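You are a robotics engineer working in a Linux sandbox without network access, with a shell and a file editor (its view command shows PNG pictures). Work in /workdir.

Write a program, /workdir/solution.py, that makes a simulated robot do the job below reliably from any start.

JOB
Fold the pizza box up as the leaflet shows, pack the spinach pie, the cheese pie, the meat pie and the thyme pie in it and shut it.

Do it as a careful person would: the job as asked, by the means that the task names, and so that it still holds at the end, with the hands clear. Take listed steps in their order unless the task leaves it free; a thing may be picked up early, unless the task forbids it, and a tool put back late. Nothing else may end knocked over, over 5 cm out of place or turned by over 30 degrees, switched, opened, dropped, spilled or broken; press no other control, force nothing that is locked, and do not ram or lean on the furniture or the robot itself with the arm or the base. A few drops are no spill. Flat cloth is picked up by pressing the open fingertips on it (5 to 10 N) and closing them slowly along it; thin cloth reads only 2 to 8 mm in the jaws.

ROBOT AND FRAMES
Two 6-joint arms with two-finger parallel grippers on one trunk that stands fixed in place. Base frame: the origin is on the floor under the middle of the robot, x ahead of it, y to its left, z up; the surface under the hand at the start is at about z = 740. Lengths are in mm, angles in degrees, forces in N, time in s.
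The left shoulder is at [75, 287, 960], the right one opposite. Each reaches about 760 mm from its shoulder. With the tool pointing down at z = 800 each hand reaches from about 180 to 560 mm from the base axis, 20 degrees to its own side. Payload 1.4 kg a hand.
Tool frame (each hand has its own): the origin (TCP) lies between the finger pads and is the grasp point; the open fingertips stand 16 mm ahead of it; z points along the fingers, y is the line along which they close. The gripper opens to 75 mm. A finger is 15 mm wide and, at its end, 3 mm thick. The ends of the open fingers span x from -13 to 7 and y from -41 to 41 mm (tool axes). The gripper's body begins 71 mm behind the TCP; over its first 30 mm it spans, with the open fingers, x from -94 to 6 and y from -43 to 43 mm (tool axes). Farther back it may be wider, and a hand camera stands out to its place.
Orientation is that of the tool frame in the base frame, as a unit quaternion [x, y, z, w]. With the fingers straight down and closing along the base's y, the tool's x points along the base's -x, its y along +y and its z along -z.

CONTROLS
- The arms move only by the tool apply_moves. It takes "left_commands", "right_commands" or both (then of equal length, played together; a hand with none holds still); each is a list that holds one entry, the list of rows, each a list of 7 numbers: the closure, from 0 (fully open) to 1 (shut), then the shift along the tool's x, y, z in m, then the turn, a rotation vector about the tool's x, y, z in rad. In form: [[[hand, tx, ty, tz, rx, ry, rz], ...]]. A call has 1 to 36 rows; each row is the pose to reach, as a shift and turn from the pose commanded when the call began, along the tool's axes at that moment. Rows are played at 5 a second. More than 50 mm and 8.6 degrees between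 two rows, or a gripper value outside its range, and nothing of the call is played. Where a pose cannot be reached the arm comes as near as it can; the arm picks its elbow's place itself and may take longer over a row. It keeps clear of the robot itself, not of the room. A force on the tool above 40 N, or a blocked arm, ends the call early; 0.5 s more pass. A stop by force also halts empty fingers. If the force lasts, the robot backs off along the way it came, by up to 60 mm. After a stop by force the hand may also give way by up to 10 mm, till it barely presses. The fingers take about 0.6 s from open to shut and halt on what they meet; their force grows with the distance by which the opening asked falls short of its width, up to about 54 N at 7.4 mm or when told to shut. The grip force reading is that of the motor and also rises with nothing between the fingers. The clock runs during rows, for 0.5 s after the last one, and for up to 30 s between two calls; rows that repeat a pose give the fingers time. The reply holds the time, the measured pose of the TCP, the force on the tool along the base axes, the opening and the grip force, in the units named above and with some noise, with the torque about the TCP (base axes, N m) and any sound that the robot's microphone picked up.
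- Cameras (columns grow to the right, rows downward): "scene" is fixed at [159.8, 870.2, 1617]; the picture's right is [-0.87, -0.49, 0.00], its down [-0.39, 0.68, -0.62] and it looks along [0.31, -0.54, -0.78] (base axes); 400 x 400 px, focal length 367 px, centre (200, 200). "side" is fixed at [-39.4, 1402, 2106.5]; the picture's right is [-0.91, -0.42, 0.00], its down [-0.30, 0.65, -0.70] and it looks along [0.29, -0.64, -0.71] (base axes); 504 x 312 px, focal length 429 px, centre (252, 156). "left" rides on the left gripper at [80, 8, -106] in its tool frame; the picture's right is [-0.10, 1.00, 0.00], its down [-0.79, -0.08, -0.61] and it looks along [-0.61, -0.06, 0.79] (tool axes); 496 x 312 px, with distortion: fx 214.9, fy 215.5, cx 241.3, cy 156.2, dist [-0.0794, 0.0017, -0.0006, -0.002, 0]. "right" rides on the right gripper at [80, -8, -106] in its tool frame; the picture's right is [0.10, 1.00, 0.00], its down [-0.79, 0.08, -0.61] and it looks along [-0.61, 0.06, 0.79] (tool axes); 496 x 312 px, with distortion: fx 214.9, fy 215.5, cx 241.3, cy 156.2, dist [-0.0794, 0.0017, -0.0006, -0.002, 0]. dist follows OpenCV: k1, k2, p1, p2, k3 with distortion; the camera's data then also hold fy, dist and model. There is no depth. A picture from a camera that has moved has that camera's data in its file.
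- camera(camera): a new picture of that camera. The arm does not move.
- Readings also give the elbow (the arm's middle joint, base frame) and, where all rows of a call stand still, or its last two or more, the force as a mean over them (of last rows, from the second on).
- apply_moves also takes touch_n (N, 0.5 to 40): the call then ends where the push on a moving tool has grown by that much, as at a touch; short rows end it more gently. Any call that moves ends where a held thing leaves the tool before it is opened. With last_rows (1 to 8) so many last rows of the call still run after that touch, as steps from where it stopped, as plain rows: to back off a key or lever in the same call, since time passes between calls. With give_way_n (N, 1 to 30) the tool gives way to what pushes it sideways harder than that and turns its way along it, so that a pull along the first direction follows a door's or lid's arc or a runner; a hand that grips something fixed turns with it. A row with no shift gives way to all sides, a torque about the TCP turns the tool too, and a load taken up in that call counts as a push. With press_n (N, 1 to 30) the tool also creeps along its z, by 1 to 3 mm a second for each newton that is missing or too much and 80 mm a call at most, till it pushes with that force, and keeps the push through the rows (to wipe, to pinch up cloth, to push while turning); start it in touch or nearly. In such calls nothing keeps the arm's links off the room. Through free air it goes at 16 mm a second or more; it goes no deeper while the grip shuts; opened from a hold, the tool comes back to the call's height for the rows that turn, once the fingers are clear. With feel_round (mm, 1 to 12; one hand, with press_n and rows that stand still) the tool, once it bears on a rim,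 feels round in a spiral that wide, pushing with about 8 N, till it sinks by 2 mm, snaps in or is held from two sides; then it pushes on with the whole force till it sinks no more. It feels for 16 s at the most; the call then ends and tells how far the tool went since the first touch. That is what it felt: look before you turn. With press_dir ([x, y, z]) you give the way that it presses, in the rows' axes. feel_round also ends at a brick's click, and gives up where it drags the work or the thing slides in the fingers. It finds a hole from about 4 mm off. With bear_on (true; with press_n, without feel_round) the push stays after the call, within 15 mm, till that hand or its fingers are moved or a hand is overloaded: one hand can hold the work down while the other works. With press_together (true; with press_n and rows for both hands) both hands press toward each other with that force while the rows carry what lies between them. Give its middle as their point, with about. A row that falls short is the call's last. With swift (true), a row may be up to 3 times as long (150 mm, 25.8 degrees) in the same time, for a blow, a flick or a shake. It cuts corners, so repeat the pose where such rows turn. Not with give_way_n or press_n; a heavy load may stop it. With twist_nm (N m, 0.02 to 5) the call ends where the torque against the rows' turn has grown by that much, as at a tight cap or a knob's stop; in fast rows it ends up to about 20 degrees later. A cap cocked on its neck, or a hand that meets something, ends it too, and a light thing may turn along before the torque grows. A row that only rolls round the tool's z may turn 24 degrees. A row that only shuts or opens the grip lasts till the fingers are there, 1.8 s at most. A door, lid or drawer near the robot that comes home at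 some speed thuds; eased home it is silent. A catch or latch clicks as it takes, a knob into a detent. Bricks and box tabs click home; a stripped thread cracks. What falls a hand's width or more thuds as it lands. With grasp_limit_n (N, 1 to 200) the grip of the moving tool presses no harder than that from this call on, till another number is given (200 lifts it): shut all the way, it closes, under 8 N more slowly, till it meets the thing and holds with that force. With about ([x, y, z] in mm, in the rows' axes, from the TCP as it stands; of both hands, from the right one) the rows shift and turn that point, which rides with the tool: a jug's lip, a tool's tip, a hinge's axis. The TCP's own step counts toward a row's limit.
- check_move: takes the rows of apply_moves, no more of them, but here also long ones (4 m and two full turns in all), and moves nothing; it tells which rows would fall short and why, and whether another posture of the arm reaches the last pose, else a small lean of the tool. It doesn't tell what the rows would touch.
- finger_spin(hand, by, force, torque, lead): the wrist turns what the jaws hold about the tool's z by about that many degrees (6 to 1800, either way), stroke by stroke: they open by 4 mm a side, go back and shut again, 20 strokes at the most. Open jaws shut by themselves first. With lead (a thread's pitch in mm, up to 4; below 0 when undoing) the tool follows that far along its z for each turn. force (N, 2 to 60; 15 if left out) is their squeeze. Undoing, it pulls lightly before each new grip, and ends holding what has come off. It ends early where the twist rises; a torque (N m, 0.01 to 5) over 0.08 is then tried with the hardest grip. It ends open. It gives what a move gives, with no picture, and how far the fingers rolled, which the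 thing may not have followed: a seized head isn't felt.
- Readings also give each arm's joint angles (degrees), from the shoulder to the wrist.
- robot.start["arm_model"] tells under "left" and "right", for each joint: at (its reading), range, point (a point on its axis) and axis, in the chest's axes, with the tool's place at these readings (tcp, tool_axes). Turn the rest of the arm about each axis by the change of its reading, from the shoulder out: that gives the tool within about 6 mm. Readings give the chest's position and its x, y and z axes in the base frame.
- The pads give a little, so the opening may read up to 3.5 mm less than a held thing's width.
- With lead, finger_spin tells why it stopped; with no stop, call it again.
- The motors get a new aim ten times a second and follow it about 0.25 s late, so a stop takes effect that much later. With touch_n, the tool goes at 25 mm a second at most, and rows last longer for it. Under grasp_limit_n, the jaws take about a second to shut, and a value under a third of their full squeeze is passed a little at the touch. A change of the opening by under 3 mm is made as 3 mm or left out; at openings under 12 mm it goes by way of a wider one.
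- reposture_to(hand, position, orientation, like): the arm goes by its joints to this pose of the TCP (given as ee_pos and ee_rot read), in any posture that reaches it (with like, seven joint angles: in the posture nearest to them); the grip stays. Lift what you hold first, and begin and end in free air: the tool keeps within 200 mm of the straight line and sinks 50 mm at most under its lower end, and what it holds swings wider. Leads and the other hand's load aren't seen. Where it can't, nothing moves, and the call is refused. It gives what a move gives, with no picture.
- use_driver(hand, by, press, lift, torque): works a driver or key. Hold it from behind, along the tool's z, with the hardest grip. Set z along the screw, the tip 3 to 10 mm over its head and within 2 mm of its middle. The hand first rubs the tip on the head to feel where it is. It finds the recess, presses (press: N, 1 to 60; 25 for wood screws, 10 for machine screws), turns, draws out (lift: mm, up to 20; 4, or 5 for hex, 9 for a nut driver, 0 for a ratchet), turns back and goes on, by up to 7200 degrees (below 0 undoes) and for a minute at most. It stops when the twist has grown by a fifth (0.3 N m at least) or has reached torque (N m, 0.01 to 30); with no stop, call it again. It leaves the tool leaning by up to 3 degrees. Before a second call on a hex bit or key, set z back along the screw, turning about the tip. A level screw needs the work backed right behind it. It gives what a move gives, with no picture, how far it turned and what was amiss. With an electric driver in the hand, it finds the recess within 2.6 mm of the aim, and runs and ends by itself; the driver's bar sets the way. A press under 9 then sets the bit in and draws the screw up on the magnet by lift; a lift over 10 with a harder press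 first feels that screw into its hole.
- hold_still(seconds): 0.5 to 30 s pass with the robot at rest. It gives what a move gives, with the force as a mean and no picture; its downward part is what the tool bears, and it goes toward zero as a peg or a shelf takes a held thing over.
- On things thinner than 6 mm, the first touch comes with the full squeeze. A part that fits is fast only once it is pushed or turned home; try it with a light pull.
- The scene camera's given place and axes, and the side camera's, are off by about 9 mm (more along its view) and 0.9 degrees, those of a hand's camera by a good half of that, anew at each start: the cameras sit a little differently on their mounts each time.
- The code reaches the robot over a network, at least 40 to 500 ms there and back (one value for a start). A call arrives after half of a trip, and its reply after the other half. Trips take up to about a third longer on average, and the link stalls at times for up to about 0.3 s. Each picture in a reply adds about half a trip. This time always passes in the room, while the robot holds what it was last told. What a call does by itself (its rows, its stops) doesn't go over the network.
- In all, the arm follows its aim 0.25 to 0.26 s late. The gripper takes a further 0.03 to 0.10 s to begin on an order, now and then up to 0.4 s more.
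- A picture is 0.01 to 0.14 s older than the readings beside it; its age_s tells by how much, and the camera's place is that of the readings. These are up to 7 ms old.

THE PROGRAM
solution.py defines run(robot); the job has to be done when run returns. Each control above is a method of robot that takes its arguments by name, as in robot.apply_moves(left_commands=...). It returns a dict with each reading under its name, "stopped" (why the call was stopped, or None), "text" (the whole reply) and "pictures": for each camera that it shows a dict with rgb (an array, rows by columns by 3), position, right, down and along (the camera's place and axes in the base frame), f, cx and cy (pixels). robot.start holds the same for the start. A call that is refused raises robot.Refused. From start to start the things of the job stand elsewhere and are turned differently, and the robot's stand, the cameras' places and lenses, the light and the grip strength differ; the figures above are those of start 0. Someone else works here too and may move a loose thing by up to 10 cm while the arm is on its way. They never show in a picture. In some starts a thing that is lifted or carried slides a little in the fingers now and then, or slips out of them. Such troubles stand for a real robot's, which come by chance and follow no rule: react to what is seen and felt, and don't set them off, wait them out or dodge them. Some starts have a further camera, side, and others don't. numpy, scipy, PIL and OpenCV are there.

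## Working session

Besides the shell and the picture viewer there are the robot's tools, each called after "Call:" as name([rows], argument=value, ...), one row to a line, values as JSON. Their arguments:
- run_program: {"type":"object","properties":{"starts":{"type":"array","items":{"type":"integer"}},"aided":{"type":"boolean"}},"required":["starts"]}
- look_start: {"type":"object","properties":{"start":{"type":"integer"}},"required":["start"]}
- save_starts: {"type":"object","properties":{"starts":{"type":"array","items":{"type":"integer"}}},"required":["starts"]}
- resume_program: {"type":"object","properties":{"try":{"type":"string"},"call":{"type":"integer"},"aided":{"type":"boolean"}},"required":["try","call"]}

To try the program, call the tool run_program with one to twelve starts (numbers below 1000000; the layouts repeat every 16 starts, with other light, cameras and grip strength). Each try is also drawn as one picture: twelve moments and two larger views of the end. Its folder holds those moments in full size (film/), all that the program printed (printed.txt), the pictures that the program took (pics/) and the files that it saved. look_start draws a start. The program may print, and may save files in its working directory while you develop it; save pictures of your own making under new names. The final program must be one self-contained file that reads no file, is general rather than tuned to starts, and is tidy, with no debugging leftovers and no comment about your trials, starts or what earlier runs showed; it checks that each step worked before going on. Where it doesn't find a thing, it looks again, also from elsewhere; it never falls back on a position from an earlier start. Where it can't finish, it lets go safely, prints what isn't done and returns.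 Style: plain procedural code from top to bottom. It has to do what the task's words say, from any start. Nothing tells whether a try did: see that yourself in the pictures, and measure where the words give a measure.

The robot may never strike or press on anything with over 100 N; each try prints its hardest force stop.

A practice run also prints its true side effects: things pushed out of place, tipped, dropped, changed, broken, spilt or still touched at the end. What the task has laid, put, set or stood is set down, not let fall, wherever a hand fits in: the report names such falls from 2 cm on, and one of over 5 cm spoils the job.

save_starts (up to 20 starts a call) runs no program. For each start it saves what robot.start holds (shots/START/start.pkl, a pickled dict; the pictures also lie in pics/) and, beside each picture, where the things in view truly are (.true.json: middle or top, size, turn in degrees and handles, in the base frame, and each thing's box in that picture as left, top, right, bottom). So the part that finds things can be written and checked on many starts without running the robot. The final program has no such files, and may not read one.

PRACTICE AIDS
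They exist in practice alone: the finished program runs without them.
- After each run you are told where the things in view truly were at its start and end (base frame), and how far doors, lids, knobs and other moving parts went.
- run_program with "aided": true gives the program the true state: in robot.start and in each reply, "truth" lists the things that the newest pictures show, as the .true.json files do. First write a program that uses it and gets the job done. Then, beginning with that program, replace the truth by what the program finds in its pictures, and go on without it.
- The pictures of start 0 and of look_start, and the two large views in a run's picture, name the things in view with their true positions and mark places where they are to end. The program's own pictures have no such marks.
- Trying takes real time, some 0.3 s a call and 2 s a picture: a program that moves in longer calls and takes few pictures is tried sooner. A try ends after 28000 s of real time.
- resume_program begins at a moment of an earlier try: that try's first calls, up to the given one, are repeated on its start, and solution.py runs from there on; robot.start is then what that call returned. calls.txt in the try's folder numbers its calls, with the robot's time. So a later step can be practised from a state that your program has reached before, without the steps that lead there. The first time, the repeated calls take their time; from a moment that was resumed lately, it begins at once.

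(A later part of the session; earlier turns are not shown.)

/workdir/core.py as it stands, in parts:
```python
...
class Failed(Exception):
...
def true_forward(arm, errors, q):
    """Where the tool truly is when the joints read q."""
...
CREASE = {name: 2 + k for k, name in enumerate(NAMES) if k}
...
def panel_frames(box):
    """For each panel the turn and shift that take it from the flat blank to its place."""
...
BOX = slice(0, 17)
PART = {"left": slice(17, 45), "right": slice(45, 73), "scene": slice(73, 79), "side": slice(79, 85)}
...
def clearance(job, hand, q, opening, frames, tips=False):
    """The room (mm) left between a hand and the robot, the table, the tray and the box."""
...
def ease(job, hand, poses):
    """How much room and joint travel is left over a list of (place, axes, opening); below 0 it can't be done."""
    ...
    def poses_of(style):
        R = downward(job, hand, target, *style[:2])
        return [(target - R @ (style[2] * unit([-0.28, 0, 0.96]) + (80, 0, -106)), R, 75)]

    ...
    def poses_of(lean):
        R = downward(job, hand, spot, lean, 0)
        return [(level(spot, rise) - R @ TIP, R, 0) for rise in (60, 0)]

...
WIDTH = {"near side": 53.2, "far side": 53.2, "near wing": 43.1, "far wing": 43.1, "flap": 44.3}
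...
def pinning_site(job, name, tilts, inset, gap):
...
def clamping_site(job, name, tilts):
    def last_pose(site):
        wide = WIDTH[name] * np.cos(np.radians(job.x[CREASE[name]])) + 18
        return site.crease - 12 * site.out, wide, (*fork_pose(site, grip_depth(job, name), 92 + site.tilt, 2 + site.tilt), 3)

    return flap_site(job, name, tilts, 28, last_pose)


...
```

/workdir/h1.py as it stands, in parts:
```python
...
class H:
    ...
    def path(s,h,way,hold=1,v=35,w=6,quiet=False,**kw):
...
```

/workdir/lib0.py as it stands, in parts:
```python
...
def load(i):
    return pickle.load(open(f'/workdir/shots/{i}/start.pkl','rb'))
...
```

```bash
cd /workdir; sed -n 30,66p runs/071_start48/log.txt | cut -c1-260; echo ------; grep -n -B7 -A8 "does not find the box" runs/071_start52/log.txt | cut -c1-260 | head -30; diff bak/src_run63/70_job.py src/70_job.py
```

```text
   touch -2.2
   plumb -0.3
#501 plan [-75.6  76.5] 56 tip [  0.6 -77.5  83.4] lag [ 3 -5 14] F [-1 -4  4] op 56.4 T: 
   #503 row 16 (right hand): the held thing left the tool
#505 plan [-73.6  10.5] 30 tip [  3.3 -70.   24.7] lag [ 3 -3 22] F [-2 -4  6] op 28.6 T: 
== kept 505 down
#507 plan [-73.6  10.5] 30 tip [  2.1 -71.2   2.8] lag [ 8  7 27] F [ 1 -1  8] op 28.3 T: 
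#509 plan [-92.6  10.5] 10 tip [  2.8 -87.5   5.6] lag [ 1 -1 -6] F [ 3  2 -1] op 10.8 T: 
#513 squeezed tip [  2.8 -89.9   4.6] lag [ 0 -1 -1] F [-1 -1  0] op 8.4 T: 
#517 pushed tip [ -3.9 -89.2  -2.2] lag [55 41 77] F [ 3  0 26] op 8.9 T: 
#521 squeezed tip [  1.7 -89.    4. ] lag [5 0 6] F [ 0 -1  2] op 8.4 T: 
#525 pushed tip [ -5.  -88.6  -3.1] lag [55 41 77] F [ 4  0 28] op 8.9 T: 
#529 squeezed tip [  1.1 -88.2   3.8] lag [6 0 7] F [3 0 4] op 8.4 T: 
   #533 row 33 (right hand): the arm was blocked
#533 pushed tip [  0.7 -89.1   3.6] lag [0 0 0] F [ 4 -1 29] op 8.9 T: 
Could not roll the front wall over: right hand would fall short: row 13, 14, 15, 16 (row 13: the arm would meet the other arm; short by 21.0 mm and 1.0 degrees; no clear posture reaches the last pose from here; it does with the tool turned by [10.0, 10.0, 5.0]
FAILED right hand would fall short: row 13, 14, 15, 16 (row 13: the arm would meet the other arm; short by 21.0 mm and 1.0 degrees; no clear posture reaches  ['fold_front', 'hold_box', 'travel', 'play', 'play']
== kept 544 failed
#558 backed off est [389.6 124.7   6.2] fs=91 ns=89 ffe=87 nfe=87 fbe=86 nbe=88 front=89 top=84 inner=95 sh 0.98
      T:  |
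Could not roll the front wall over: right hand would fall short: row 13, 14, 15, 16 (row 13: the arm would meet the other arm; short by 7.0 mm and 0.0 degrees; no clear posture reaches the last pose from here; it does with the tool turned by [10.0, 9.0, 5.0] d
FAILED right hand would fall short: row 13, 14, 15, 16 (row 13: the arm would meet the other arm; short by 7.0 mm and 0.0 degrees; no clear posture reaches t ['fold_front', 'hold_box', 'travel', 'play', 'play']
== kept 570 failed
#584 backed off est [392.7 124.8   6.2] fs=91 ns=89 ffe=87 nfe=87 fbe=86 nbe=88 front=90 top=84 inner=95 sh 0.99
      T:  |
shift ('near side', 40, 1) [399 156   4] [398.2 154.8   3.8]
Could not roll the front wall over: right hand would fall short: row 11, 12, 13 (row 11: the arm would meet the other arm; short by 27.0 mm and 1.0 degrees; no clear posture reaches the last pose from here; it does with the tool turned by [11.0, 9.0, 5.0] degr
FAILED right hand would fall short: row 11, 12, 13 (row 11: the arm would meet the other arm; short by 27.0 mm and 1.0 degrees; no clear posture reaches the  ['fold_front', 'hold_box', 'travel', 'play', 'play']
== kept 613 failed
#627 backed off est [398.4 154.1   3.8] fs=91 ns=89 ffe=87 nfe=87 fbe=86 nbe=88 front=90 top=84 inner=95 sh 0.98
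      T:  |
shift ('near side', 40, 1) [395  90  10] [395.3  91.2   9.4]
Could not roll the front wall over: right hand would fall short: row 13, 14, 15, 16 (row 13: the arm would meet the other arm; short by 8.0 mm and 0.0 degrees; no clear posture reaches the last pose from here; it does with the tool turned by [10.0, 10.0, 5.0] 
FAILED right hand would fall short: row 13, 14, 15, 16 (row 13: the arm would meet the other arm; short by 8.0 mm and 0.0 degrees; no clear posture reaches t ['fold_front', 'hold_box', 'travel', 'play', 'play']
== kept 656 failed
#670 backed off est [396.4  92.    9.2] fs=91 ns=89 ffe=87 nfe=87 fbe=86 nbe=88 front=89 top=84 inner=95 sh 0.99
      T:  |
------
31-#403 squeezed tip [  1.9 -93.8   5.3] lag [ 0 -1 -1] F [0 0 0] op 8.5 T: 
32-#407 pushed tip [ -3.4 -95.4  -2.7] lag [54 39 75] F [ 3  0 24] op 8.8 T: 
33-#411 squeezed tip [  0.9 -93.9   4. ] lag [4 1 7] F [ 0 -1  1] op 8.4 T: 
34-#415 pushed tip [ -4.5 -95.9  -3.5] lag [55 38 75] F [ 4 -1 27] op 8.8 T: 
35-#419 squeezed tip [  0.4 -93.9   3.3] lag [5 2 7] F [ 1 -1  4] op 8.5 T: 
36-#423 pushed tip [ -6.2 -96.7  -7.3] lag [53 37 72] F [ 5  0 28] op 8.8 T: 
37-   #442  heard: click, click
38:Could not roll the front wall over: the right hand does not find the box under it.
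39:FAILED the right hand does not find the box under it ['fold_front', 'hold_box']
40-== kept 446 failed
41-#460 backed off est [351.9 116.1  -0. ] fs=91 ns=90 ffe=87 nfe=86 fbe=88 nbe=87 front=91 top=84 inner=95 sh 0.98
42-      T:  |
43-shift ('near side', 40, 1) [385 120   6] [384.3 119.6   6.3]
44-#499 ridge tip [ 19.9 -85.9  49.7] lag [55 32 84] F [-3 -3 25] op 35.4 T: 
45-#509 roll the front wall over est [383.7 117.3   6.4] fs=90 ns=90 ffe=87 nfe=86 fbe=88 nbe=87 front=91 top=84 inner=95 sh 0.96
46-      T:  |
47-== kept 509 4 t=746
59c59
< def check_front(job):
---
> def check_front(job, hand, way):
62c62
<     survey(job, (0, -60), way=0, guesses=[
---
>     survey(job, (0, -60), hand=hand, way=way, guesses=[
70a71
>     clamp = clamp_side(job)
72,75c73
<         hold = clamp_side(job)
<         latch_front(job, roll_front(job, hold))
<         park(job, "right")
<         let_go(job, "left", hold)
---
>         latch_front(job, roll_front(job, clamp))
77,79c75,76
<         check_front(job)
<         park(job, "left")
<         hold = hold_box(job, "right", [(0, v), (-25, v)], 81, (8, 16, 24), 28, 56)
---
>         check_front(job, "right", 90)
>         hold = hold_box(job, "right", [(24, v), (40, v)], 81, (8, 16, 24), 28, 56)
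82d78
<         park(job, "right")
85c81,85
<     check_front(job)
---
>     park(job, "right")
>     let_go(job, "left", clamp)
>     check_front(job, "left", 0)
>     if job.clicks < 2:
>         raise Failed("the front wall's tabs do not click home")
90,91c90,91
<     for name in ("near wing", "far wing", "flap"):
<         raise_flap(job, name, 81, FRONT_PLACE)
---
>     for name, least in (("near wing", 87), ("far wing", 87), ("flap", 81)):
>         raise_flap(job, name, least, FRONT_PLACE)
114c114
<     survey(job, (0, 200), way=0, distance=330)
---
>     survey(job, (0, 200), way=0, distance=330, guesses=LID_GUESSES if job.setbacks else ())
```

```bash
cd /workdir; for s in 48 49 52 53 54 55 57 62 66 72 74 77; do echo "== $s"; sed -n '/kept .* down/,/roll the front wall over est/p' runs/071_start$s/log.txt | grep -E "heard|pushed|ridge|Could|blocked|force" | cut -c1-130 | sed 's/ lag.*F / F /; s/T: *$//' | head -9; done
```

```text
== 48
#517 pushed tip [ -3.9 -89.2  -2.2] F [ 3  0 26] op 8.9 
#525 pushed tip [ -5.  -88.6  -3.1] F [ 4  0 28] op 8.9 
   #533 row 33 (right hand): the arm was blocked
#533 pushed tip [  0.7 -89.1   3.6] F [ 4 -1 29] op 8.9 
Could not roll the front wall over: right hand would fall short: row 13, 14, 15, 16 (row 13: the arm would meet the other arm; sho
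Could not roll the front wall over: right hand would fall short: row 13, 14, 15, 16 (row 13: the arm would meet the other arm; sho
Could not roll the front wall over: right hand would fall short: row 11, 12, 13 (row 11: the arm would meet the other arm; short b
Could not roll the front wall over: right hand would fall short: row 13, 14, 15, 16 (row 13: the arm would meet the other arm; sho
== 49
#630 pushed tip [ -2.8 -96.   -1.2] F [ 5  0 26] op 8.7 
#638 pushed tip [ -4.  -96.8  -2.5] F [ 3 -1 27] op 8.7 
#646 pushed tip [ -5.4 -97.9  -5.1] F [ 6  1 29] op 8.7 
   #665  heard: click, click
#665 ridge tip [ 19.3 -86.   53.3] F [-4 -4 25] op 35.3 
== 52
#407 pushed tip [ -3.4 -95.4  -2.7] F [ 3  0 24] op 8.8 
#415 pushed tip [ -4.5 -95.9  -3.5] F [ 4 -1 27] op 8.8 
#423 pushed tip [ -6.2 -96.7  -7.3] F [ 5  0 28] op 8.8 
   #442  heard: click, click
Could not roll the front wall over: the right hand does not find the box under it.
#499 ridge tip [ 19.9 -85.9  49.7] F [-3 -3 25] op 35.4 
== 53
   #514  heard: click, click
#518 pushed tip [ -3.4 -95.2   0.6] F [ 3  0 27] op 8.8 
#537 ridge tip [ 12.8 -89.5  49.4] F [-4 -4 27] op 35.5 
== 54
#577 pushed tip [ -4.  -90.5  -4.4] F [ 3  1 23] op 9.0 
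#585 pushed tip [ -4.8 -89.7  -5.8] F [ 4  0 25] op 9.0 
#593 pushed tip [ -6.3 -89.3  -9. ] F [ 5 -1 28] op 9.0 
   #595  heard: click, click
#612 ridge tip [ 18.7 -82.1  50. ] F [-3 -2 22] op 35.5 
== 55
#434 pushed tip [ -2.8 -94.5  -1.7] F [ 4  1 24] op 8.9 
#442 pushed tip [ -3.4 -94.1  -2.5] F [ 5  1 27] op 8.9 
#450 pushed tip [ -6.1 -94.8  -6.3] F [ 4 -1 28] op 8.9 
   #469  heard: click, click
Could not roll the front wall over: the right hand does not find the box under it.
#524 ridge tip [ 21.7 -84.1  51.4] F [-3 -3 25] op 36.2 
== 57
   #414  heard: click, click
#418 pushed tip [ -3.3 -95.5   0.4] F [ 3 -1 26] op 8.7 
#437 ridge tip [ 14.5 -87.7  49.2] F [-4 -4 26] op 35.7 
== 62
#551 pushed tip [ -5.  -95.1  -0.3] F [ 3  0 25] op 8.5 
#559 pushed tip [ -5.7 -95.6  -0.8] F [ 4  1 27] op 8.5 
#567 pushed tip [ -7.5 -96.9  -5.6] F [ 3  0 28] op 8.5 
   #586  heard: click, click
#586 ridge tip [ 18.  -84.5  52.2] F [-3 -3 24] op 35.9 
== 66
#612 pushed tip [ -3.8 -94.3  -3.3] F [ 3  0 26] op 8.9 
#620 pushed tip [ -5.  -95.1  -4.7] F [ 4 -1 27] op 8.9 
#628 pushed tip [ -6.7 -96.2  -7. ] F [ 5  0 28] op 8.9 
   #647  heard: click, click
#647 ridge tip [ 18.8 -85.8  51.5] F [-3 -4 25] op 36.6 
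== 72
#524 pushed tip [ -4.9 -94.4   0.1] F [ 3  0 26] op 8.6 
#532 pushed tip [ -5.5 -94.6  -1.2] F [ 3  0 27] op 8.6 
#540 pushed tip [ -7.1 -95.5  -3.7] F [ 6  1 29] op 8.6 
   #559  heard: click, click
Could not roll the front wall over: the right hand does not find the box under it.
#614 ridge tip [ 21.2 -85.7  51.6] F [-4 -3 26] op 35.9 
== 74
#505 pushed tip [ -3.3 -95.9  -0.4] F [ 4  1 27] op 8.5 
#513 pushed tip [ -4.8 -97.1  -1.9] F [ 3  0 27] op 8.5 
#521 pushed tip [ -6.2 -98.5  -5.3] F [ 3  0 28] op 8.5 
   #540  heard: click, click
#540 ridge tip [ 20.4 -82.7  52. ] F [-3 -4 24] op 35.9 
== 77
#562 pushed tip [ -2.3 -91.1  -5.6] F [ 3  0 25] op 8.8 
#570 pushed tip [ -2.7 -90.4  -6.5] F [ 4  0 28] op 8.8 
   #578 row 33 (right hand): the arm was blocked
#578 pushed tip [  1.4 -90.8   1.5] F [ 5  0 29] op 8.8 
   #597  heard: click, click
#597 ridge tip [ 21.6 -82.8  49.6] F [-3 -3 24] op 35.3 
```

```bash
cd /workdir; for d in runs/06[6-9]_* runs/070_*; do echo "== $d"; (cat $d/log.txt 2>/dev/null || cat $d/printed.txt) | grep -vE "^== kept|plumb|touch" | cut -c1-170 | tail -9; done 2>/dev/null | head -70
```

```text
== runs/066_start48
#567 24,46 tip 28 53 F [0 7] op 48 front=88.5 top=77.0 inner=16.9 fs=88.3 ffe=89.5
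#571 30,43 tip 33 53 F [-4  8] op 45 front=88.3 top=77.5 inner=17.0 fs=88.3 ffe=89.5
#575 24,46 tip 30 52 F [1 9] op 49 front=88.2 top=77.3 inner=17.8 fs=88.3 ffe=89.5
#579 30,43 tip 35 52 F [-4  8] op 43 front=88.3 top=77.2 inner=17.9 fs=88.3 ffe=89.5
#583 24,46 tip 31 47 F [5 6] op 47 front=88.1 top=78.3 inner=26.5 fs=88.3 ffe=89.4
#587 30,43 tip 37 46 F [-1  5] op 44 front=87.9 top=79.0 inner=29.3 fs=88.3 ffe=89.4
#591 30,40 tip 31 36 F [-2  4] op 35 front=87.8 top=94.8 inner=32.1 fs=89.7 ffe=89.7
#595 31,33 tip 34 26 F [-2  3] op 34 front=88.3 top=96.9 inner=42.3 fs=90.0 ffe=89.5
   #597 row 2 (right hand): the held thing left the tool
== runs/067_start48
state /workdir/runs/063_start48/state_474.pkl
shift ('near side', 40, 1) [385. 120.   6.] [385.3 123.    6.2]
roll (0, -1, 0) -0.027672560321663466 -0.15218318250843818 12.23385550949444
#561 27,66 tip 28 77 F [-1  6] op 57 front=90.5 top=37.1 inner=12.6 fs=87.9 ffe=90.0
#565 24,58 tip 25 66 F [1 6] op 54 front=90.5 top=51.3 inner=10.8 fs=87.8 ffe=90.0
#569 23,52 tip 24 59 F [1 7] op 52 front=90.4 top=65.2 inner=10.7 fs=88.1 ffe=89.9
#573 23,46 tip 25 57 F [0 8] op 49 front=89.9 top=69.7 inner=12.8 fs=88.3 ffe=89.6
#577 30,40 tip 29 51 F [-6 11] op 35 front=89.5 top=73.6 inner=24.3 fs=88.4 ffe=89.6
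#581 31,33 tip 33 41 F [-2  6] op 34 front=89.9 top=80.1 inner=39.5 fs=88.7 ffe=90.0
== runs/068_start48
shift ('near side', 40, 1) [385. 120.   6.] [384.9 123.7   6.3]
roll (0, -1, 0) -0.030266316476297798 -0.15911524205887936 12.233745611918145
#563 22,62 tip 25 68 F [1 7] op 57 front=90.4 top=50.0 inner=10.8 fs=87.9 ffe=89.9
#567 18,58 tip 16 53 F [ 1 10] op 57 front=86.2 top=82.3 inner=10.8 fs=88.2 ffe=89.3
#571 17,54 tip 16 51 F [ 1 19] op 57 front=86.2 top=82.0 inner=12.3 fs=88.2 ffe=89.3
#575 18,50 tip 18 50 F [-2 21] op 54 front=86.3 top=82.0 inner=12.5 fs=88.2 ffe=89.3
#579 22,45 tip 19 52 F [-2 15] op 48 front=86.4 top=81.8 inner=12.4 fs=88.2 ffe=89.3
#583 29,40 tip 21 53 F [-5 11] op 34 front=86.4 top=82.0 inner=11.7 fs=88.2 ffe=89.3
#587 31,33 tip 25 53 F [-7 12] op 34 front=86.5 top=82.0 inner=11.8 fs=88.2 ffe=89.3
== runs/069_start48
#597 31,33 tip 30 53 F [-7 12] op 35 front=86.2 top=81.6 inner=13.2 fs=89.3 ffe=89.4
   #609 row 5 (right hand): the held thing left the tool
#617 squeezed tip [  3.  -92.1  10.2] lag [ 1 -1  0] F [1 0 0] op 8.4 T: front=90 top=70 inner=110
#623 pushed tip [ -3.3 -91.5   3.4] lag [53 41 76] F [ 3  0 25] op 8.9 T: front=90 top=71 inner=109
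#629 squeezed tip [  1.8 -91.5   9.2] lag [5 0 6] F [-1 -2  1] op 8.4 T: front=90 top=71 inner=109
#635 pushed tip [ -4.5 -90.9   1.1] lag [53 41 74] F [ 5  0 27] op 8.9 T: front=90 top=79 inner=102
   #637  heard: click, click
#641 squeezed tip [  1.  -90.9   6.7] lag [5 0 6] F [ 0 -2  3] op 8.4 T: front=90 top=80 inner=100
#647 pushed tip [ -6.5 -90.9  -3.9] lag [52 41 72] F [ 5  0 27] op 8.9 T: front=90 top=80 inner=100
== runs/070_start48
#577 30,40 tip 27 38 F [-2  7] op 27 front=90.0 top=94.7 inner=25.3 ns=89.6 fs=89.9
#581 31,33 tip 34 33 F [-4  4] op 33 front=90.2 top=96.5 inner=34.5 ns=89.8 fs=90.0
   #583 row 2 (right hand): the held thing left the tool
   #595 row 5 (right hand): the held thing left the tool
#603 squeezed tip [  2.1 -90.6   5.9] lag [ 0 -1 -1] F [ 0 -1  0] op 8.6 T: front=90 top=78 inner=103
#609 pushed tip [ -5.  -90.2  -1.1] lag [52 42 75] F [ 2  0 25] op 8.6 T: front=90 top=79 inner=101
#615 squeezed tip [  0.5 -89.5   5.2] lag [5 1 6] F [-1 -1  1] op 8.6 T: front=90 top=80 inner=100
   #619  heard: click, click
#621 pushed tip [ -5.5 -89.5  -1.5] lag [53 42 75] F [ 4  1 27] op 8.6 T: front=90 top=80 inner=100
```

```bash
cd /workdir; for d in runs/063_*; do echo "== $d $(sed -n '/kept .* down/,/roll the front wall over est/p' $d/log.txt | grep -E "heard|pushed|ridge|Could|blocked|force" | sed -E 's/^ *#[0-9]+ +//; s/ tip.*//; s/Could.*/FAIL/' | tr '\n' ';' | cut -c1-150)"; done; python3 - <<'E'
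import pickle,numpy as np
np.set_printoptions(precision=1,suppress=True,linewidth=200)
for s,n0,n1 in((52,434,448),(55,461,475),(72,551,565),(49,657,668)):
    M=pickle.load(open(f'/workdir/runs/071_start{s}/moves.pkl','rb'))
    print(s)
    for m in M:
        if n0<=m['n']<=n1:
            r=m['read']; print(' ',m['n'],m['hand'],np.array(r['right_ee_pos']),np.array(r.get('right_mean force',r['right_wrist_force'])),np.array(r.get('left_mean force',r['left_wrist_force'])),(m['stop'] or '')[:50], m['x'][:3])
E
```

```text
== runs/063_start48 pushed;pushed;pushed;FAIL;FAIL;pushed;pushed;pushed;FAIL;FAIL;
== runs/063_start49 pushed;pushed;row 33 (right hand): the arm was blocked;pushed;heard: click, click;ridge;
== runs/063_start51 pushed;heard: click, click;pushed;ridge;
== runs/063_start52 pushed;pushed;pushed;ridge;ridge;ridge;
== runs/063_start53 pushed;pushed;pushed;heard: click, click;ridge;
== runs/063_start54 pushed;pushed;pushed;heard: click, click;ridge;
== runs/063_start55 heard: click, click;pushed;ridge;
== runs/063_start57 pushed;pushed;pushed;FAIL;FAIL;pushed;pushed;FAIL;FAIL;
== runs/063_start59 pushed;heard: click, click;pushed;ridge;
== runs/063_start60 heard: click, click;pushed;ridge;
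== runs/063_start62 pushed;pushed;row 33 (right hand): the arm was blocked;pushed;heard: click, click;ridge;
== runs/063_start63 pushed;pushed;pushed;heard: click, click;ridge;
52
  435 right [426.   49.6 891.3] [-1.  -0.5  0.1] [-0.5  0.5 22.3]  [384.5 121.1   6.9]
  438 right [429.1  51.9 829. ] [1.6 2.1 0.1] [ 0.1  0.6 21.9]  [385.7 120.    6.8]
  440 right [428.9  52.6 819.2] [-0.1  0.6 -0.3] [ 0.7  0.5 22.1]  [385.7 120.    6.8]
  442 right [408.3  68.7 770. ] [-0.2  5.1  8.6] [ 0.2  0.9 21.5]  [385.7 120.    6.8]
  444 right [407.4  70.4 765.7] [0.2 5.3 8.5] [ 0.3  0.1 22. ]  [385.7 120.    6.8]
  446 right [407.1  71.4 763.5] [-0.8  5.4  9.3] [ 0.1  0.2 21.9]  [385.7 120.    6.8]
  448 right [399.7  71.4 762.8] [-1.4  4.9 10. ] [ 0.2  0.5 22.4]  [385.7 120.    6.8]
55
  462 right [439.5  49.4 892.3] [-1.3 -1.  -0.3] [-0.8  0.4 22.2]  [388.3 123.1   5.8]
  465 right [443.2  53.3 830.5] [-1.4 -0.6 -0.3] [ 0.1  1.7 21.7]  [389.2 120.6   5.8]
  467 right [443.4  52.7 820.8] [ 0.2 -0.2  0.8] [ 0.   0.1 21.4]  [389.2 120.6   5.8]
  469 right [421.4  72.4 768.3] [0.5 5.9 8.6] [-0.2  1.7 21.4]  [389.2 120.6   5.8]
  471 right [421.4  73.2 766.5] [-0.1  5.8  9.3] [-0.1  1.  21.2]  [389.2 120.6   5.8]
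  473 right [421.6  73.9 764.6] [-0.8  5.5  9.1] [-0.5  0.4 21.4]  [389.2 120.6   5.8]
  475 right [413.8  74.2 764.1] [-2.   4.7 10.7] [-0.5  0.8 22.2]  [389.2 120.6   5.8]
72
  552 right [422.5  35.7 892.3] [-0.4 -0.3 -0.3] [-0.2  0.1  0.6]  [379.3 119.1   6.7]
  555 right [429.1  36.9 826.1] [0.3 1.  0.5] [0.2 0.6 0.3]  [379.8 118.1   6.6]
  557 right [429.5  37.1 816.3] [-0.4 -0.9  0. ] [ 0.   0.1 -0.7]  [379.8 118.1   6.6]
  559 right [405.2  48.8 761.6] [-0.2  4.2  7.8] [-0.3 -1.6 -1.2]  [379.8 118.1   6.6]
  561 right [405.2  48.8 761.4] [-0.4  4.   9.7] [ 0.2 -1.7 -1.7]  [379.8 118.1   6.6]
  563 right [405.3  49.  760.9] [ 0.4  4.6 10.6] [ 0.2 -1.4 -1.4]  [379.8 118.1   6.6]
  565 right [397.2  48.8 761.9] [-1.6  4.2 12.6] [ 0.2 -1.3 -1.3]  [379.8 118.1   6.6]
49
  658 right [445.3  19.3 888.6] [-1.5 -0.7 -0.3] [-0.4  0.8 22.7]  [391.  118.2   5.9]
  661 right [447.5  21.7 824.5] [ 0.1 -0.3  1.3] [-0.9  0.4 22.1]  [392.1 117.4   5.8]
  663 right [448.1  21.6 814.7] [ 0.   0.2 -0.3] [-0.7  0.4 22.5]  [392.1 117.4   5.8]
  665 right [444.3  23.1 808.8] [-3.1 -4.3 25.3] [-0.3  0.6 21.1]  [392.1 117.4   5.8]
  667 right [445.3  18.7 879.1] [-0.4 -0.6  0.8] [-0.6  0.4 23.6]  [392.1 117.4   5.8]
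```

```bash
cd /workdir; grep -B3 -A1 "Could not" runs/071_start53/log.txt | cut -c1-330; for s in 48 49 52 53 54 55 57 62 66 72 74 77; do grep -H -B1 -A1 -E "force|blocked" runs/071_start$s/log.txt | cut -c1-190; done
```

```text
  #602 nw stand 0,1 tilt 47/48 op 2.0  #606 nw parted 0,1 tilt 45/48 op 13.1  #610 nw pressed 0,1 tilt 46/48 op 12.8 -> est 93 true nan at [388.  121.1   5.2] sh 0.99
  #648 fw pinch 0,-1 tilt 44/45 op 41.2 -> est 19 true nan at [389.4 121.3   5.7] sh 0.99
  #680 fw stand -40,-1 tilt 48/48 op 2.0  #684 fw parted -40,-1 tilt 46/48 op 13.3  #688 fw pressed -40,-1 tilt 45/48 op 12.8 -> est 91 true nan at [392.4 120.4   7.5] sh 1.00
Could not raise the lid's wings and flap: left hand would fall short: row 6, 7, 8, 9 (row 6: the arm would meet the robot's body; short by 7.0 mm and 3.0 degrees; another posture of the arm reaches the last pose).
FAILED left hand would fall short: row 6, 7, 8, 9 (row 6: the arm would meet the robot's body; short by 7.0 mm and 3.0 degrees; another posture of the arm re ['raise_lid_flaps', 'raise_flap', 'pinch_flap', 'follow', 'play', 'play']
== kept 721 failed
#731 backed off est [394.2 112.3   8.1] fs=91 ns=90 ffe=87 nfe=86 fbe=86 nbe=87 front=91 top=84 inner=95 fw=91 nw=92 sh 0.99
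      T:  |
Could not raise the lid's wings and flap: left hand would fall short: row 5, 6, 7 (row 5: the arm would meet the robot's body; short by 5.0 mm and 2.0 degrees; another posture of the arm reaches the last pose).
FAILED left hand would fall short: row 5, 6, 7 (row 5: the arm would meet the robot's body; short by 5.0 mm and 2.0 degrees; another posture of the arm reach ['raise_lid_flaps', 'raise_flap', 'pinch_flap', 'follow', 'play', 'play']
runs/071_start48/log.txt-#529 squeezed tip [  1.1 -88.2   3.8] lag [6 0 7] F [3 0 4] op 8.4 T: 
runs/071_start48/log.txt:   #533 row 33 (right hand): the arm was blocked
runs/071_start48/log.txt-#533 pushed tip [  0.7 -89.1   3.6] lag [0 0 0] F [ 4 -1 29] op 8.9 T: 
runs/071_start54/log.txt-shift ('far side', 40, 1) [398. 230.   2.] [398.3 230.7   1.7]
runs/071_start54/log.txt:   #256 row 1 (left hand): the force on the tool passed its limit at 40 N (the readings are from after the stop)
runs/071_start54/log.txt-  #264 ns pinch 30,1 tilt 44/45 op 48.4 -> est 19 true nan at [400.7 230.6   1.5] sh 0.98
runs/071_start55/log.txt-  #60 fs pinch 0,1 tilt 44/45 op 47.3 -> est 20 true nan at [371.2 149.1 -19.6] sh 0.98
runs/071_start55/log.txt:  #92 fs stand 0,1 tilt 48/48 op 2.4  #96 fs parted 0,1 tilt 47/48 op 13.9   #98 row 36 (left hand): the arm was blocked (hand on something outside)
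runs/071_start55/log.txt-  #98 fs pressed 0,1 tilt 52/48 op 13.4 -> est 85 true nan at [365.  155.8 -21.4] sh 0.96
--
runs/071_start55/log.txt-  #681 fw pinch 0,1 tilt 44/45 op 40.8 -> est 18 true nan at [385.5 119.2   5.1] sh 0.98
runs/071_start55/log.txt:   #713 row 8 (left hand): the force on the tool passed its limit at 40 N (the readings are from after the stop)
runs/071_start55/log.txt-  #713 fw pinch 0,1 tilt 14/45 op 37.4 -> est 18 true nan at [382.1 118.6   5.3] sh 0.98
runs/071_start62/log.txt-shift ('near side', 40, 1) [380. 230.   2.] [382.1 227.    1.5]
runs/071_start62/log.txt:   #191 row 10 (left hand): the force on the tool passed its limit at 40 N (the readings are from after the stop)
runs/071_start62/log.txt-  #191 fs pinch 0,1 tilt 18/45 op 56.1 -> est 4 true nan at [372.8 229.1   0.4] sh 0.99
runs/071_start72/log.txt-== kept 118 1 t=128
runs/071_start72/log.txt:   #139 row 13 (left hand): the force on the tool passed its limit at 40 N (the readings are from after the stop)
runs/071_start72/log.txt-  #139 fs pinch 0,1 tilt 26/45 op 48.8 -> est 9 true nan at [331.4 229.2  22.6] sh 0.96
runs/071_start77/log.txt-#574 squeezed tip [  2.1 -90.    1.2] lag [5 1 8] F [-1 -3  5] op 8.4 T: 
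runs/071_start77/log.txt:   #578 row 33 (right hand): the arm was blocked
runs/071_start77/log.txt-#578 pushed tip [  1.4 -90.8   1.5] lag [0 0 0] F [ 5  0 29] op 8.8 T: 
```

```bash
cd /workdir; grep -n "def arm_capsules" -A14 src/30_see.py; cat dry.py | head -120; cat d.sh
```

```text
87:def arm_capsules(job, hand, q):
88-    p, R, points, _ = true_forward(job.arm[hand], job.x[PART[hand]], q)
89-    tool = np.array([[-44, 0, -200], [-44, 0, -90], [-40, 0, -60], [0, 0, 0], [-20, 0, -100], [85, 0, -105]]) @ R.T + p
90-    return [(points[0], points[1], 60), (points[1], points[2], 55), (points[2], points[3], 55),
91-            (points[3], points[4], 55), (tool[0], tool[1], 50), (tool[2], tool[3], 45), (tool[4], tool[5], 20)]
92-
93-
94-def behind_arms(job, view, points):
95-    hidden = np.zeros(len(points), bool)
96-    rays, far = unit(points - view.eye), np.linalg.norm(points - view.eye, axis=1)
97-    for hand in HANDS:
98-        for a, b, radius in arm_capsules(job, hand, view.q[hand])[:3 if hand == view.camera else 7]:
99-            centres = np.linspace(a, b, 8) - view.eye
100-            along = np.clip(rays @ centres.T, 0, far[:, None])
101-            hidden |= ((centres ** 2).sum(1) - 2 * along * (rays @ centres.T) + along ** 2 < radius ** 2).any(1)
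"""kinematic dry run of solution.py: checks reach and row sizes. usage: dry.py starts..."""
import os,sys,types,numpy as np,io,contextlib,pickle,traceback,time
import lib0
for st in [int(a) for a in sys.argv[1:] if a[0]!='-'] or [9]:
    ROOM=[0]; G={'ROOM':ROOM}; exec(compile(open('solution.py').read().replace('    return min(room)','    ROOM[0]=room; return min(room)'),'solution.py','exec'),G)
    rows=[0]
    def play(job,hand,steps,**o):
        p0,R0=G['forward'](job.arm[hand],job.aim[hand])[:2]
        for q,g in steps:
            p,R=G['forward'](job.arm[hand],q)[:2]
            assert np.linalg.norm(p-p0)<50 and np.linalg.norm(G['to_vector'](R@R0.T))<8.6,'row too long'
            p0,R0=p,R
        rows[0]+=len(steps)+3
        job.q[hand]=q.copy(); job.aim[hand]=q.copy(); job.grip[hand]=g; S=[f.name for f in traceback.extract_stack()]; job.clicks+='latch_front' in S; job.reading[hand+'_opening']=max(g,48 if 'pinch_flap' in S or 'carry_pie' in S else 9 if 'latch_front' in S else 2.5); job.reading[hand+'_wrist_force']=job.reading[hand+'_mean force']=[0,0,22]; job.reading[hand+'_grip_force']=3*(g<50); job.told[hand]=(p,R)
    G['play']=play; G['DRY']=True
    _fv=G['fit_views']; G['fit_views']=lambda j,v,**k:_fv(j,v,**k) if v and v[0]!='view' else (j.x,j.P,np.ones((15,2))*20)
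    G['card_covered']=lambda *a:0; G['look']=lambda job,*a:['view']*len(a); G['learn_mount']=lambda *a:False
    for n in('cheat','DEBUG','TELL','AFTER','tell','keep','dump','felt_height'): G[n]=lambda *a,**k:None
    G['truth_of']=G['all_truth']=lambda *a:20
    TR=lib0.truth(st); PI={n[:-4]:t for n,t in TR.items() if n.endswith(' pie')}; C0=np.mean([t['centre'][:2] for t in PI.values()],0)
    d=np.subtract(PI['thyme']['centre'],PI['spinach']['centre'])+np.subtract(PI['cheese']['centre'],PI['meat']['centre']); TY=np.degrees(np.arctan2(d[1],d[0]))-90
    G['find_tray']=lambda job,*a:((np.r_[C0,TY%180] if job.tray is None else job.tray.copy()),0.9)
    def find_pie(job,view,n,near,*a):
        if n in getattr(job,'dry_in',{}): return np.r_[job.dry_in[n][:2],0],0.9
        return np.r_[PI[n]['centre'][:2]+job.tray[:2]-C0,PI[n]['yaw']+(-30 if n=='spinach' else 0)],0.9
    G['find_pie']=find_pie
    bp=lib0.boxpose(st); G['find_box']=lambda job,v:(np.array([bp['x'],bp['y'],bp['yaw']]),0.9)
    _cp=G['carry_pie']
    def carry(job,n,*a): r=_cp(job,n,*a); job.dry_in={**getattr(job,'dry_in',{}),n:r}; return r
    G['carry_pie']=carry
    G['TRUE']=lambda *a:''
    if '-vv' not in sys.argv: G['LOGP']=lambda *a,**k:None
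    END={0:-280,1:-428,6:-478,8:-378,15:-415,10:-410,11:-437,3:-437}.get(st,C0[1]-150)
    SEED=int(os.environ.get('SEED',0)); rng=np.random.default_rng(SEED*100+st)
    if SEED:
        _b=G['begin']
        def begin(r):
            j=_b(r)
            for h in G['HANDS']: j.x[G['PART'][h]]+=rng.normal(size=28)*G['ARM_SPREAD']*0.8
            return j
        G['begin']=begin
        _u=G['unsettle']
        def unsettle(j,a,b):
            if a>=4: j.x[:3]+=np.clip(rng.normal(size=3),-1.7,1.7)*(a*0.9,a*0.6,b*0.7)
        G['unsettle']=unsettle
    EDGE={0:262,1:292,2:275,3:338,4:180,5:130,6:150,7:190,8:135,9:190,10:235,11:200,12:185,13:280,14:250,15:275}[st]
    G['touch_down']=lambda job,hand,p,R,o,h:G['follow'](job,hand,[(p,R,o)]) or (p[0]>EDGE and p[1]>END)
    if '-vv' in sys.argv: G['TELL']=lambda job,tag,hand=None,only=None:(hand and tag[:4] not in('back','lid ')) or print('  ',tag,G['est'](job))
    if '-w' in sys.argv:
        _ch=G['choose']
        def why(job,hand,poses):
            q=G['MID_JOINTS']*1.0; fr=G['panel_frames'](job.x[:17]); out=[]
            for p,R,o in poses:
                q2,miss=G['inverse'](job.arm[hand],job.x[G['PART'][hand]],p,R,q)
                if miss>1: return out+['unreachable %.0f q %s'%(miss,np.round(q2))]
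                q=q2; lim=job.arm[hand].range; tl=np.minimum(q-lim[:,0],lim[:,1]-q)
                c=G['clearance'](job,hand,q,o,fr); r=ROOM[0]
                out.append('j%d:%.0f el%.0f c%d:%.0f'%(tl.argmin(),tl.min(),q[2],np.argmin(r),c))
            return out
        def choose(job,hand,styles,poses_of,enough=20):
            s=_ch(job,hand,styles,poses_of,enough)
            if s is None or os.environ.get('IN') in [f.name for f in traceback.extract_stack()]:
                print(' style',s,'at',job.x[:3])
                for st in list(styles)[:int(os.environ.get("NS",12))]: print('  ',st,why(job,hand,poses_of(st)))
            return s
        G['choose']=choose
    _sb=G['spy_begin']
    class R:
        start=lib0.load(st); Refused=Exception
        start['truth']=list(lib0.truth(st).values())
        hold_still=staticmethod(lambda **k:R.start); check_move=staticmethod(lambda **k:{'text':''})
    out=io.StringIO(); t=time.time()
    try:
        with contextlib.redirect_stdout(out): G['run'](R)
        F=[l[:230] for l in out.getvalue().split('\n') if 'FAILED' in l]; F=F[:1]+['x%d'%len(F)]+['GAVE UP']*('Not done' in out.getvalue()) if F else F
        print(st,*F) if F else print(st,'ok %ds/%dc; '%(rows[0]/5,time.time()-t),end='')
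    except Exception as e:
        tb=traceback.extract_tb(e.__traceback__); print(st,'FAILED',repr(e),[(f.name,f.lineno) for f in tb[1:]])
    if '-v' in sys.argv or '-vv' in sys.argv: print(out.getvalue(),end='')
#!/bin/bash
# dry-run all layouts
cd /workdir; export OMP_NUM_THREADS=1 OPENBLAS_NUM_THREADS=1
(python3 dry.py 0 1 2 3 4 5 6 7 "$@" > /tmp/a.txt 2>&1 &  python3 dry.py 8 9 10 11 12 13 14 15 "$@" > /tmp/b.txt 2>&1; wait); cat /tmp/a.txt /tmp/b.txt | grep -v '^tray'
```

```bash
cd /workdir; grep -A8 "kept 721" runs/071_start53/log.txt | cut -c1-200 | tail -5; cat > /tmp/t1.py <<'E'
import pickle,numpy as np,sys
sys.path.insert(0,'/workdir')
from core import *
M=pickle.load(open('/workdir/runs/071_start53/moves.pkl','rb'))
job=SimpleNamespace(**pickle.load(open('/workdir/runs/071_start53/state_721.pkl','rb')))
for m in M:
    if 705<=m['n']<=722 or 770<=m['n']<=800:
        job.x=m['x']; p,R,J,_=true_forward(job.arm['left'],m['x'][PART['left']],m['aim'])
        print(m['n'],m['hand'],p,R[:,2],R[:,0],m['aim'],m['read']['left_opening'],'cl %.0f'%clearance(job,'left',m['aim'],40,panel_frames(m['x'][BOX])))
print(job.x[:3],job.table_edge)
E
python3 /tmp/t1.py
```

```text
FAILED left hand would fall short: row 5, 6, 7 (row 5: the arm would meet the robot's body; short by 5.0 mm and 2.0 degrees; another posture of the arm reach ['raise_lid_flaps', 'raise_flap', 'pinch_f
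== kept 753 failed
#763 backed off est [396. 105.   9.] fs=92 ns=90 ffe=87 nfe=86 fbe=86 nbe=87 front=91 top=84 inner=95 fw=91 nw=93 sh 1.00
      T:  |
shift ('near side', 40, 1) [399 156   4] [399.  157.    4.1]
705 left [288.5 479.3 803.6] [ 0. -0. -1.] [-1.  -0.1 -0. ] [-38.7  23.3 118.1  37.   85.9 -24.6] 56.0 cl 44
708 left [286.3 481.  764.7] [ 0. -0. -1.] [-1.  -0.1 -0. ] [-39.3  29.2 120.5  28.8  85.9 -25.2] 56.0 cl 26
710 left [284.8 479.7 762.5] [ 0. -0. -1.] [-1.  -0.1  0. ] [-39.3  29.4 120.8  28.5  85.7 -25.3] 56.0 cl 24
712 left [284.8 479.7 751.6] [ 0. -0. -1.] [-1.  -0.1  0. ] [-39.3  31.3 121.2  26.3  85.7 -25.4] 56.0 cl 24
714 left [279.4 458.3 744.6] [-0.  -0.1 -1. ] [-1.  -0.1  0. ] [-39.   32.6 122.3  27.3  81.8 -24.4] 56.2 cl 15
716 left [279.3 458.6 744.8] [-0.  -0.1 -1. ] [-1.  -0.1  0. ] [-39.1  32.6 122.2  27.4  81.8 -24.5] 45.9 cl 15
718 left [275.3 452.9 728.6] [-0.  -0.1 -1. ] [-1.  -0.1  0. ] [-39.   35.1 123.6  24.2  81.4 -24.3] 45.9 cl 11
720 left [274.8 452.5 726. ] [-0.  -0.1 -1. ] [-1.  -0.1  0. ] [-39.   35.6 123.8  23.6  81.4 -24.4] 45.4 cl 9
772 left [293.6 127.2 784. ] [ 0. -0. -1.] [-0.2  1.  -0. ] [ 41.9  23.5 124.4  29.7  87.  -32.7] 56.9 cl 50
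774 left [293.4 127.2 784. ] [-0.  0. -1.] [-0.2  1.   0. ] [ 42.   23.5 124.4  29.7  87.  -32.7] 2.2 cl 50
776 left [300.1 187.2 788. ] [-0.  0. -1.] [-0.1  1.   0. ] [ 32.3  17.  133.1  27.5  87.1 -47.3] 2.2 cl 49
778 left [303.2 187.3 786.6] [ 0. -0. -1.] [-0.1  1.  -0. ] [ 31.9  17.5 132.8  27.1  87.1 -47.7] 2.2 cl 48
780 left [303.2 187.3 786.6] [ 0. -0. -1.] [-0.1  1.  -0. ] [ 31.9  17.5 132.8  27.1  87.1 -47.7] 56.2 cl 51
782 left [303.2 187.4 841.6] [ 0. -0. -1.] [-0.1  1.  -0. ] [ 31.9   8.9 127.8  40.7  87.1 -47.7] 56.2 cl 87
784 left [397.6 176.  874. ] [ 0. -0. -1.] [-0.1  1.  -0. ] [ 25.4  23.4 100.2  54.   87.2 -54.2] 75.1 cl 138
788 left [317.  521.6 803.7] [ 0. -0. -1.] [-1.  -0.1 -0. ] [-40.9  32.  104.2  42.5  85.9 -30.3] 56.3 cl 78
791 left [315.6 522.2 764.9] [ 0. -0. -1.] [-1.  -0.1 -0. ] [-41.2  37.  106.6  35.2  85.9 -30.5] 56.3 cl 43
793 left [314.  521.6 760.5] [-0. -0. -1.] [-1.  -0.1  0. ] [-41.3  37.9 106.3  35.2  85.9 -30.4] 56.3 cl 39
795 left [315.7 522.3 761.2] [ 0. -0. -1.] [-1.  -0.1  0. ] [-41.3  37.8 106.2  35.1  85.8 -30.3] 56.3 cl 40
797 left [315.7 522.3 750.2] [ 0. -0. -1.] [-1.  -0.1  0. ] [-41.3  39.4 106.5  33.1  85.8 -30.3] 56.3 cl 32
799 left [306.4 495.9 739.6] [-0.  -0.1 -1. ] [-1.  -0.1  0. ] [-40.9  40.7 108.6  34.3  81.8 -29.8] 56.2 cl 20
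[398.  157.7   4.1] 176.80276363235845
```

```bash
cd /workdir; cat > /tmp/t2.py <<'E'
import pickle,numpy as np,sys
sys.path.insert(0,'/workdir')
import core
from core import *
job=SimpleNamespace(**pickle.load(open('/workdir/runs/071_start53/state_721.pkl','rb')))
_ch=core.choose
res=[]
def ch(job,hand,styles,poses_of,enough=20):
    s=_ch(job,hand,styles,poses_of,enough)
    if s: res.append('%s:%.0f'%(s,ease(job,hand,poses_of(s))))
    return s
core.choose=ch
for x,y,yaw in [(394,112,8),(385,120,6),(385,120,2),(385,145,4),(385,145,0),(400,145,2),(370,145,0),(385,170,2),(385,100,0),(400,120,2),(370,120,0),(370,120,6)]:
    job.x[:3]=x,y,yaw; res.clear()
    for name in ('near wing','far wing','flap'):
        job.x[CREASE[name]]=0
        pinning_site(job,name,(45,40,35,30,22),2,WIDTH[name])
        job.x[CREASE[name]]=19
        clamping_site(job,name,(62,48,42,37,33,30,22,12))
        job.x[CREASE[name]]=90
    print(x,y,yaw,*res)
    for name in ('near wing','far wing','flap'): job.x[CREASE[name]]=0
E
python3 /tmp/t2.py
```

```text
394 112 8 (40, 1, 45):6 (0, 1, 48):7 (0, -1, 45):25 (-40, -1, 48):12 (-58, 1, 45):22 (-58, 1, 62):6
385 120 6 (40, 1, 45):10 (0, 1, 48):6 (0, -1, 45):28 (-40, -1, 48):17 (-58, 1, 45):22 (-58, 1, 62):6
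385 120 2 (40, 1, 45):23 (0, -1, 48):4 (0, 1, 45):25 (-40, -1, 62):2 (-58, 1, 45):22 (-58, 1, 62):6
385 145 4 (0, 1, 45):22 (40, -1, 48):4 (0, 1, 45):24 (-40, -1, 62):2 (-58, 1, 45):22 (-58, 1, 62):6
385 145 0 (0, 1, 45):22 (-40, -1, 48):2 (0, 1, 45):31 (-40, -1, 62):2 (-58, 1, 45):22 (-58, 1, 62):6
400 145 2 (-40, 1, 45):22 (0, -1, 42):12 (0, 1, 45):32 (-40, -1, 62):2 (-58, 1, 45):22 (-58, 1, 62):6
370 145 0 (0, 1, 45):26 (0, -1, 48):6 (0, 1, 45):24 (-40, -1, 62):2 (-58, 1, 45):22 (-58, 1, 62):6
385 170 2 (0, 1, 45):22 (-40, -1, 48):4 (0, 1, 45):31 (-40, -1, 62):2 (-58, 1, 45):22 (-58, 1, 62):6
385 100 0 (40, 1, 45):22 (-40, -1, 48):3 (0, 1, 45):27 (-40, -1, 62):2 (-58, 1, 45):22 (-58, 1, 62):6
400 120 2 (0, 1, 45):21 (40, -1, 42):12 (0, 1, 45):32 (-40, -1, 62):2 (-58, 1, 45):22 (-58, 1, 62):6
370 120 0 (40, 1, 45):26 (40, -1, 48):6 (0, 1, 45):21 (-40, -1, 62):2 (-58, 1, 45):22 (-58, 1, 62):6
370 120 6 (0, 1, 48):3 (0, -1, 45):22 (-40, -1, 48):12 (-30, 1, 45):19 (-58, 1, 62):6
```

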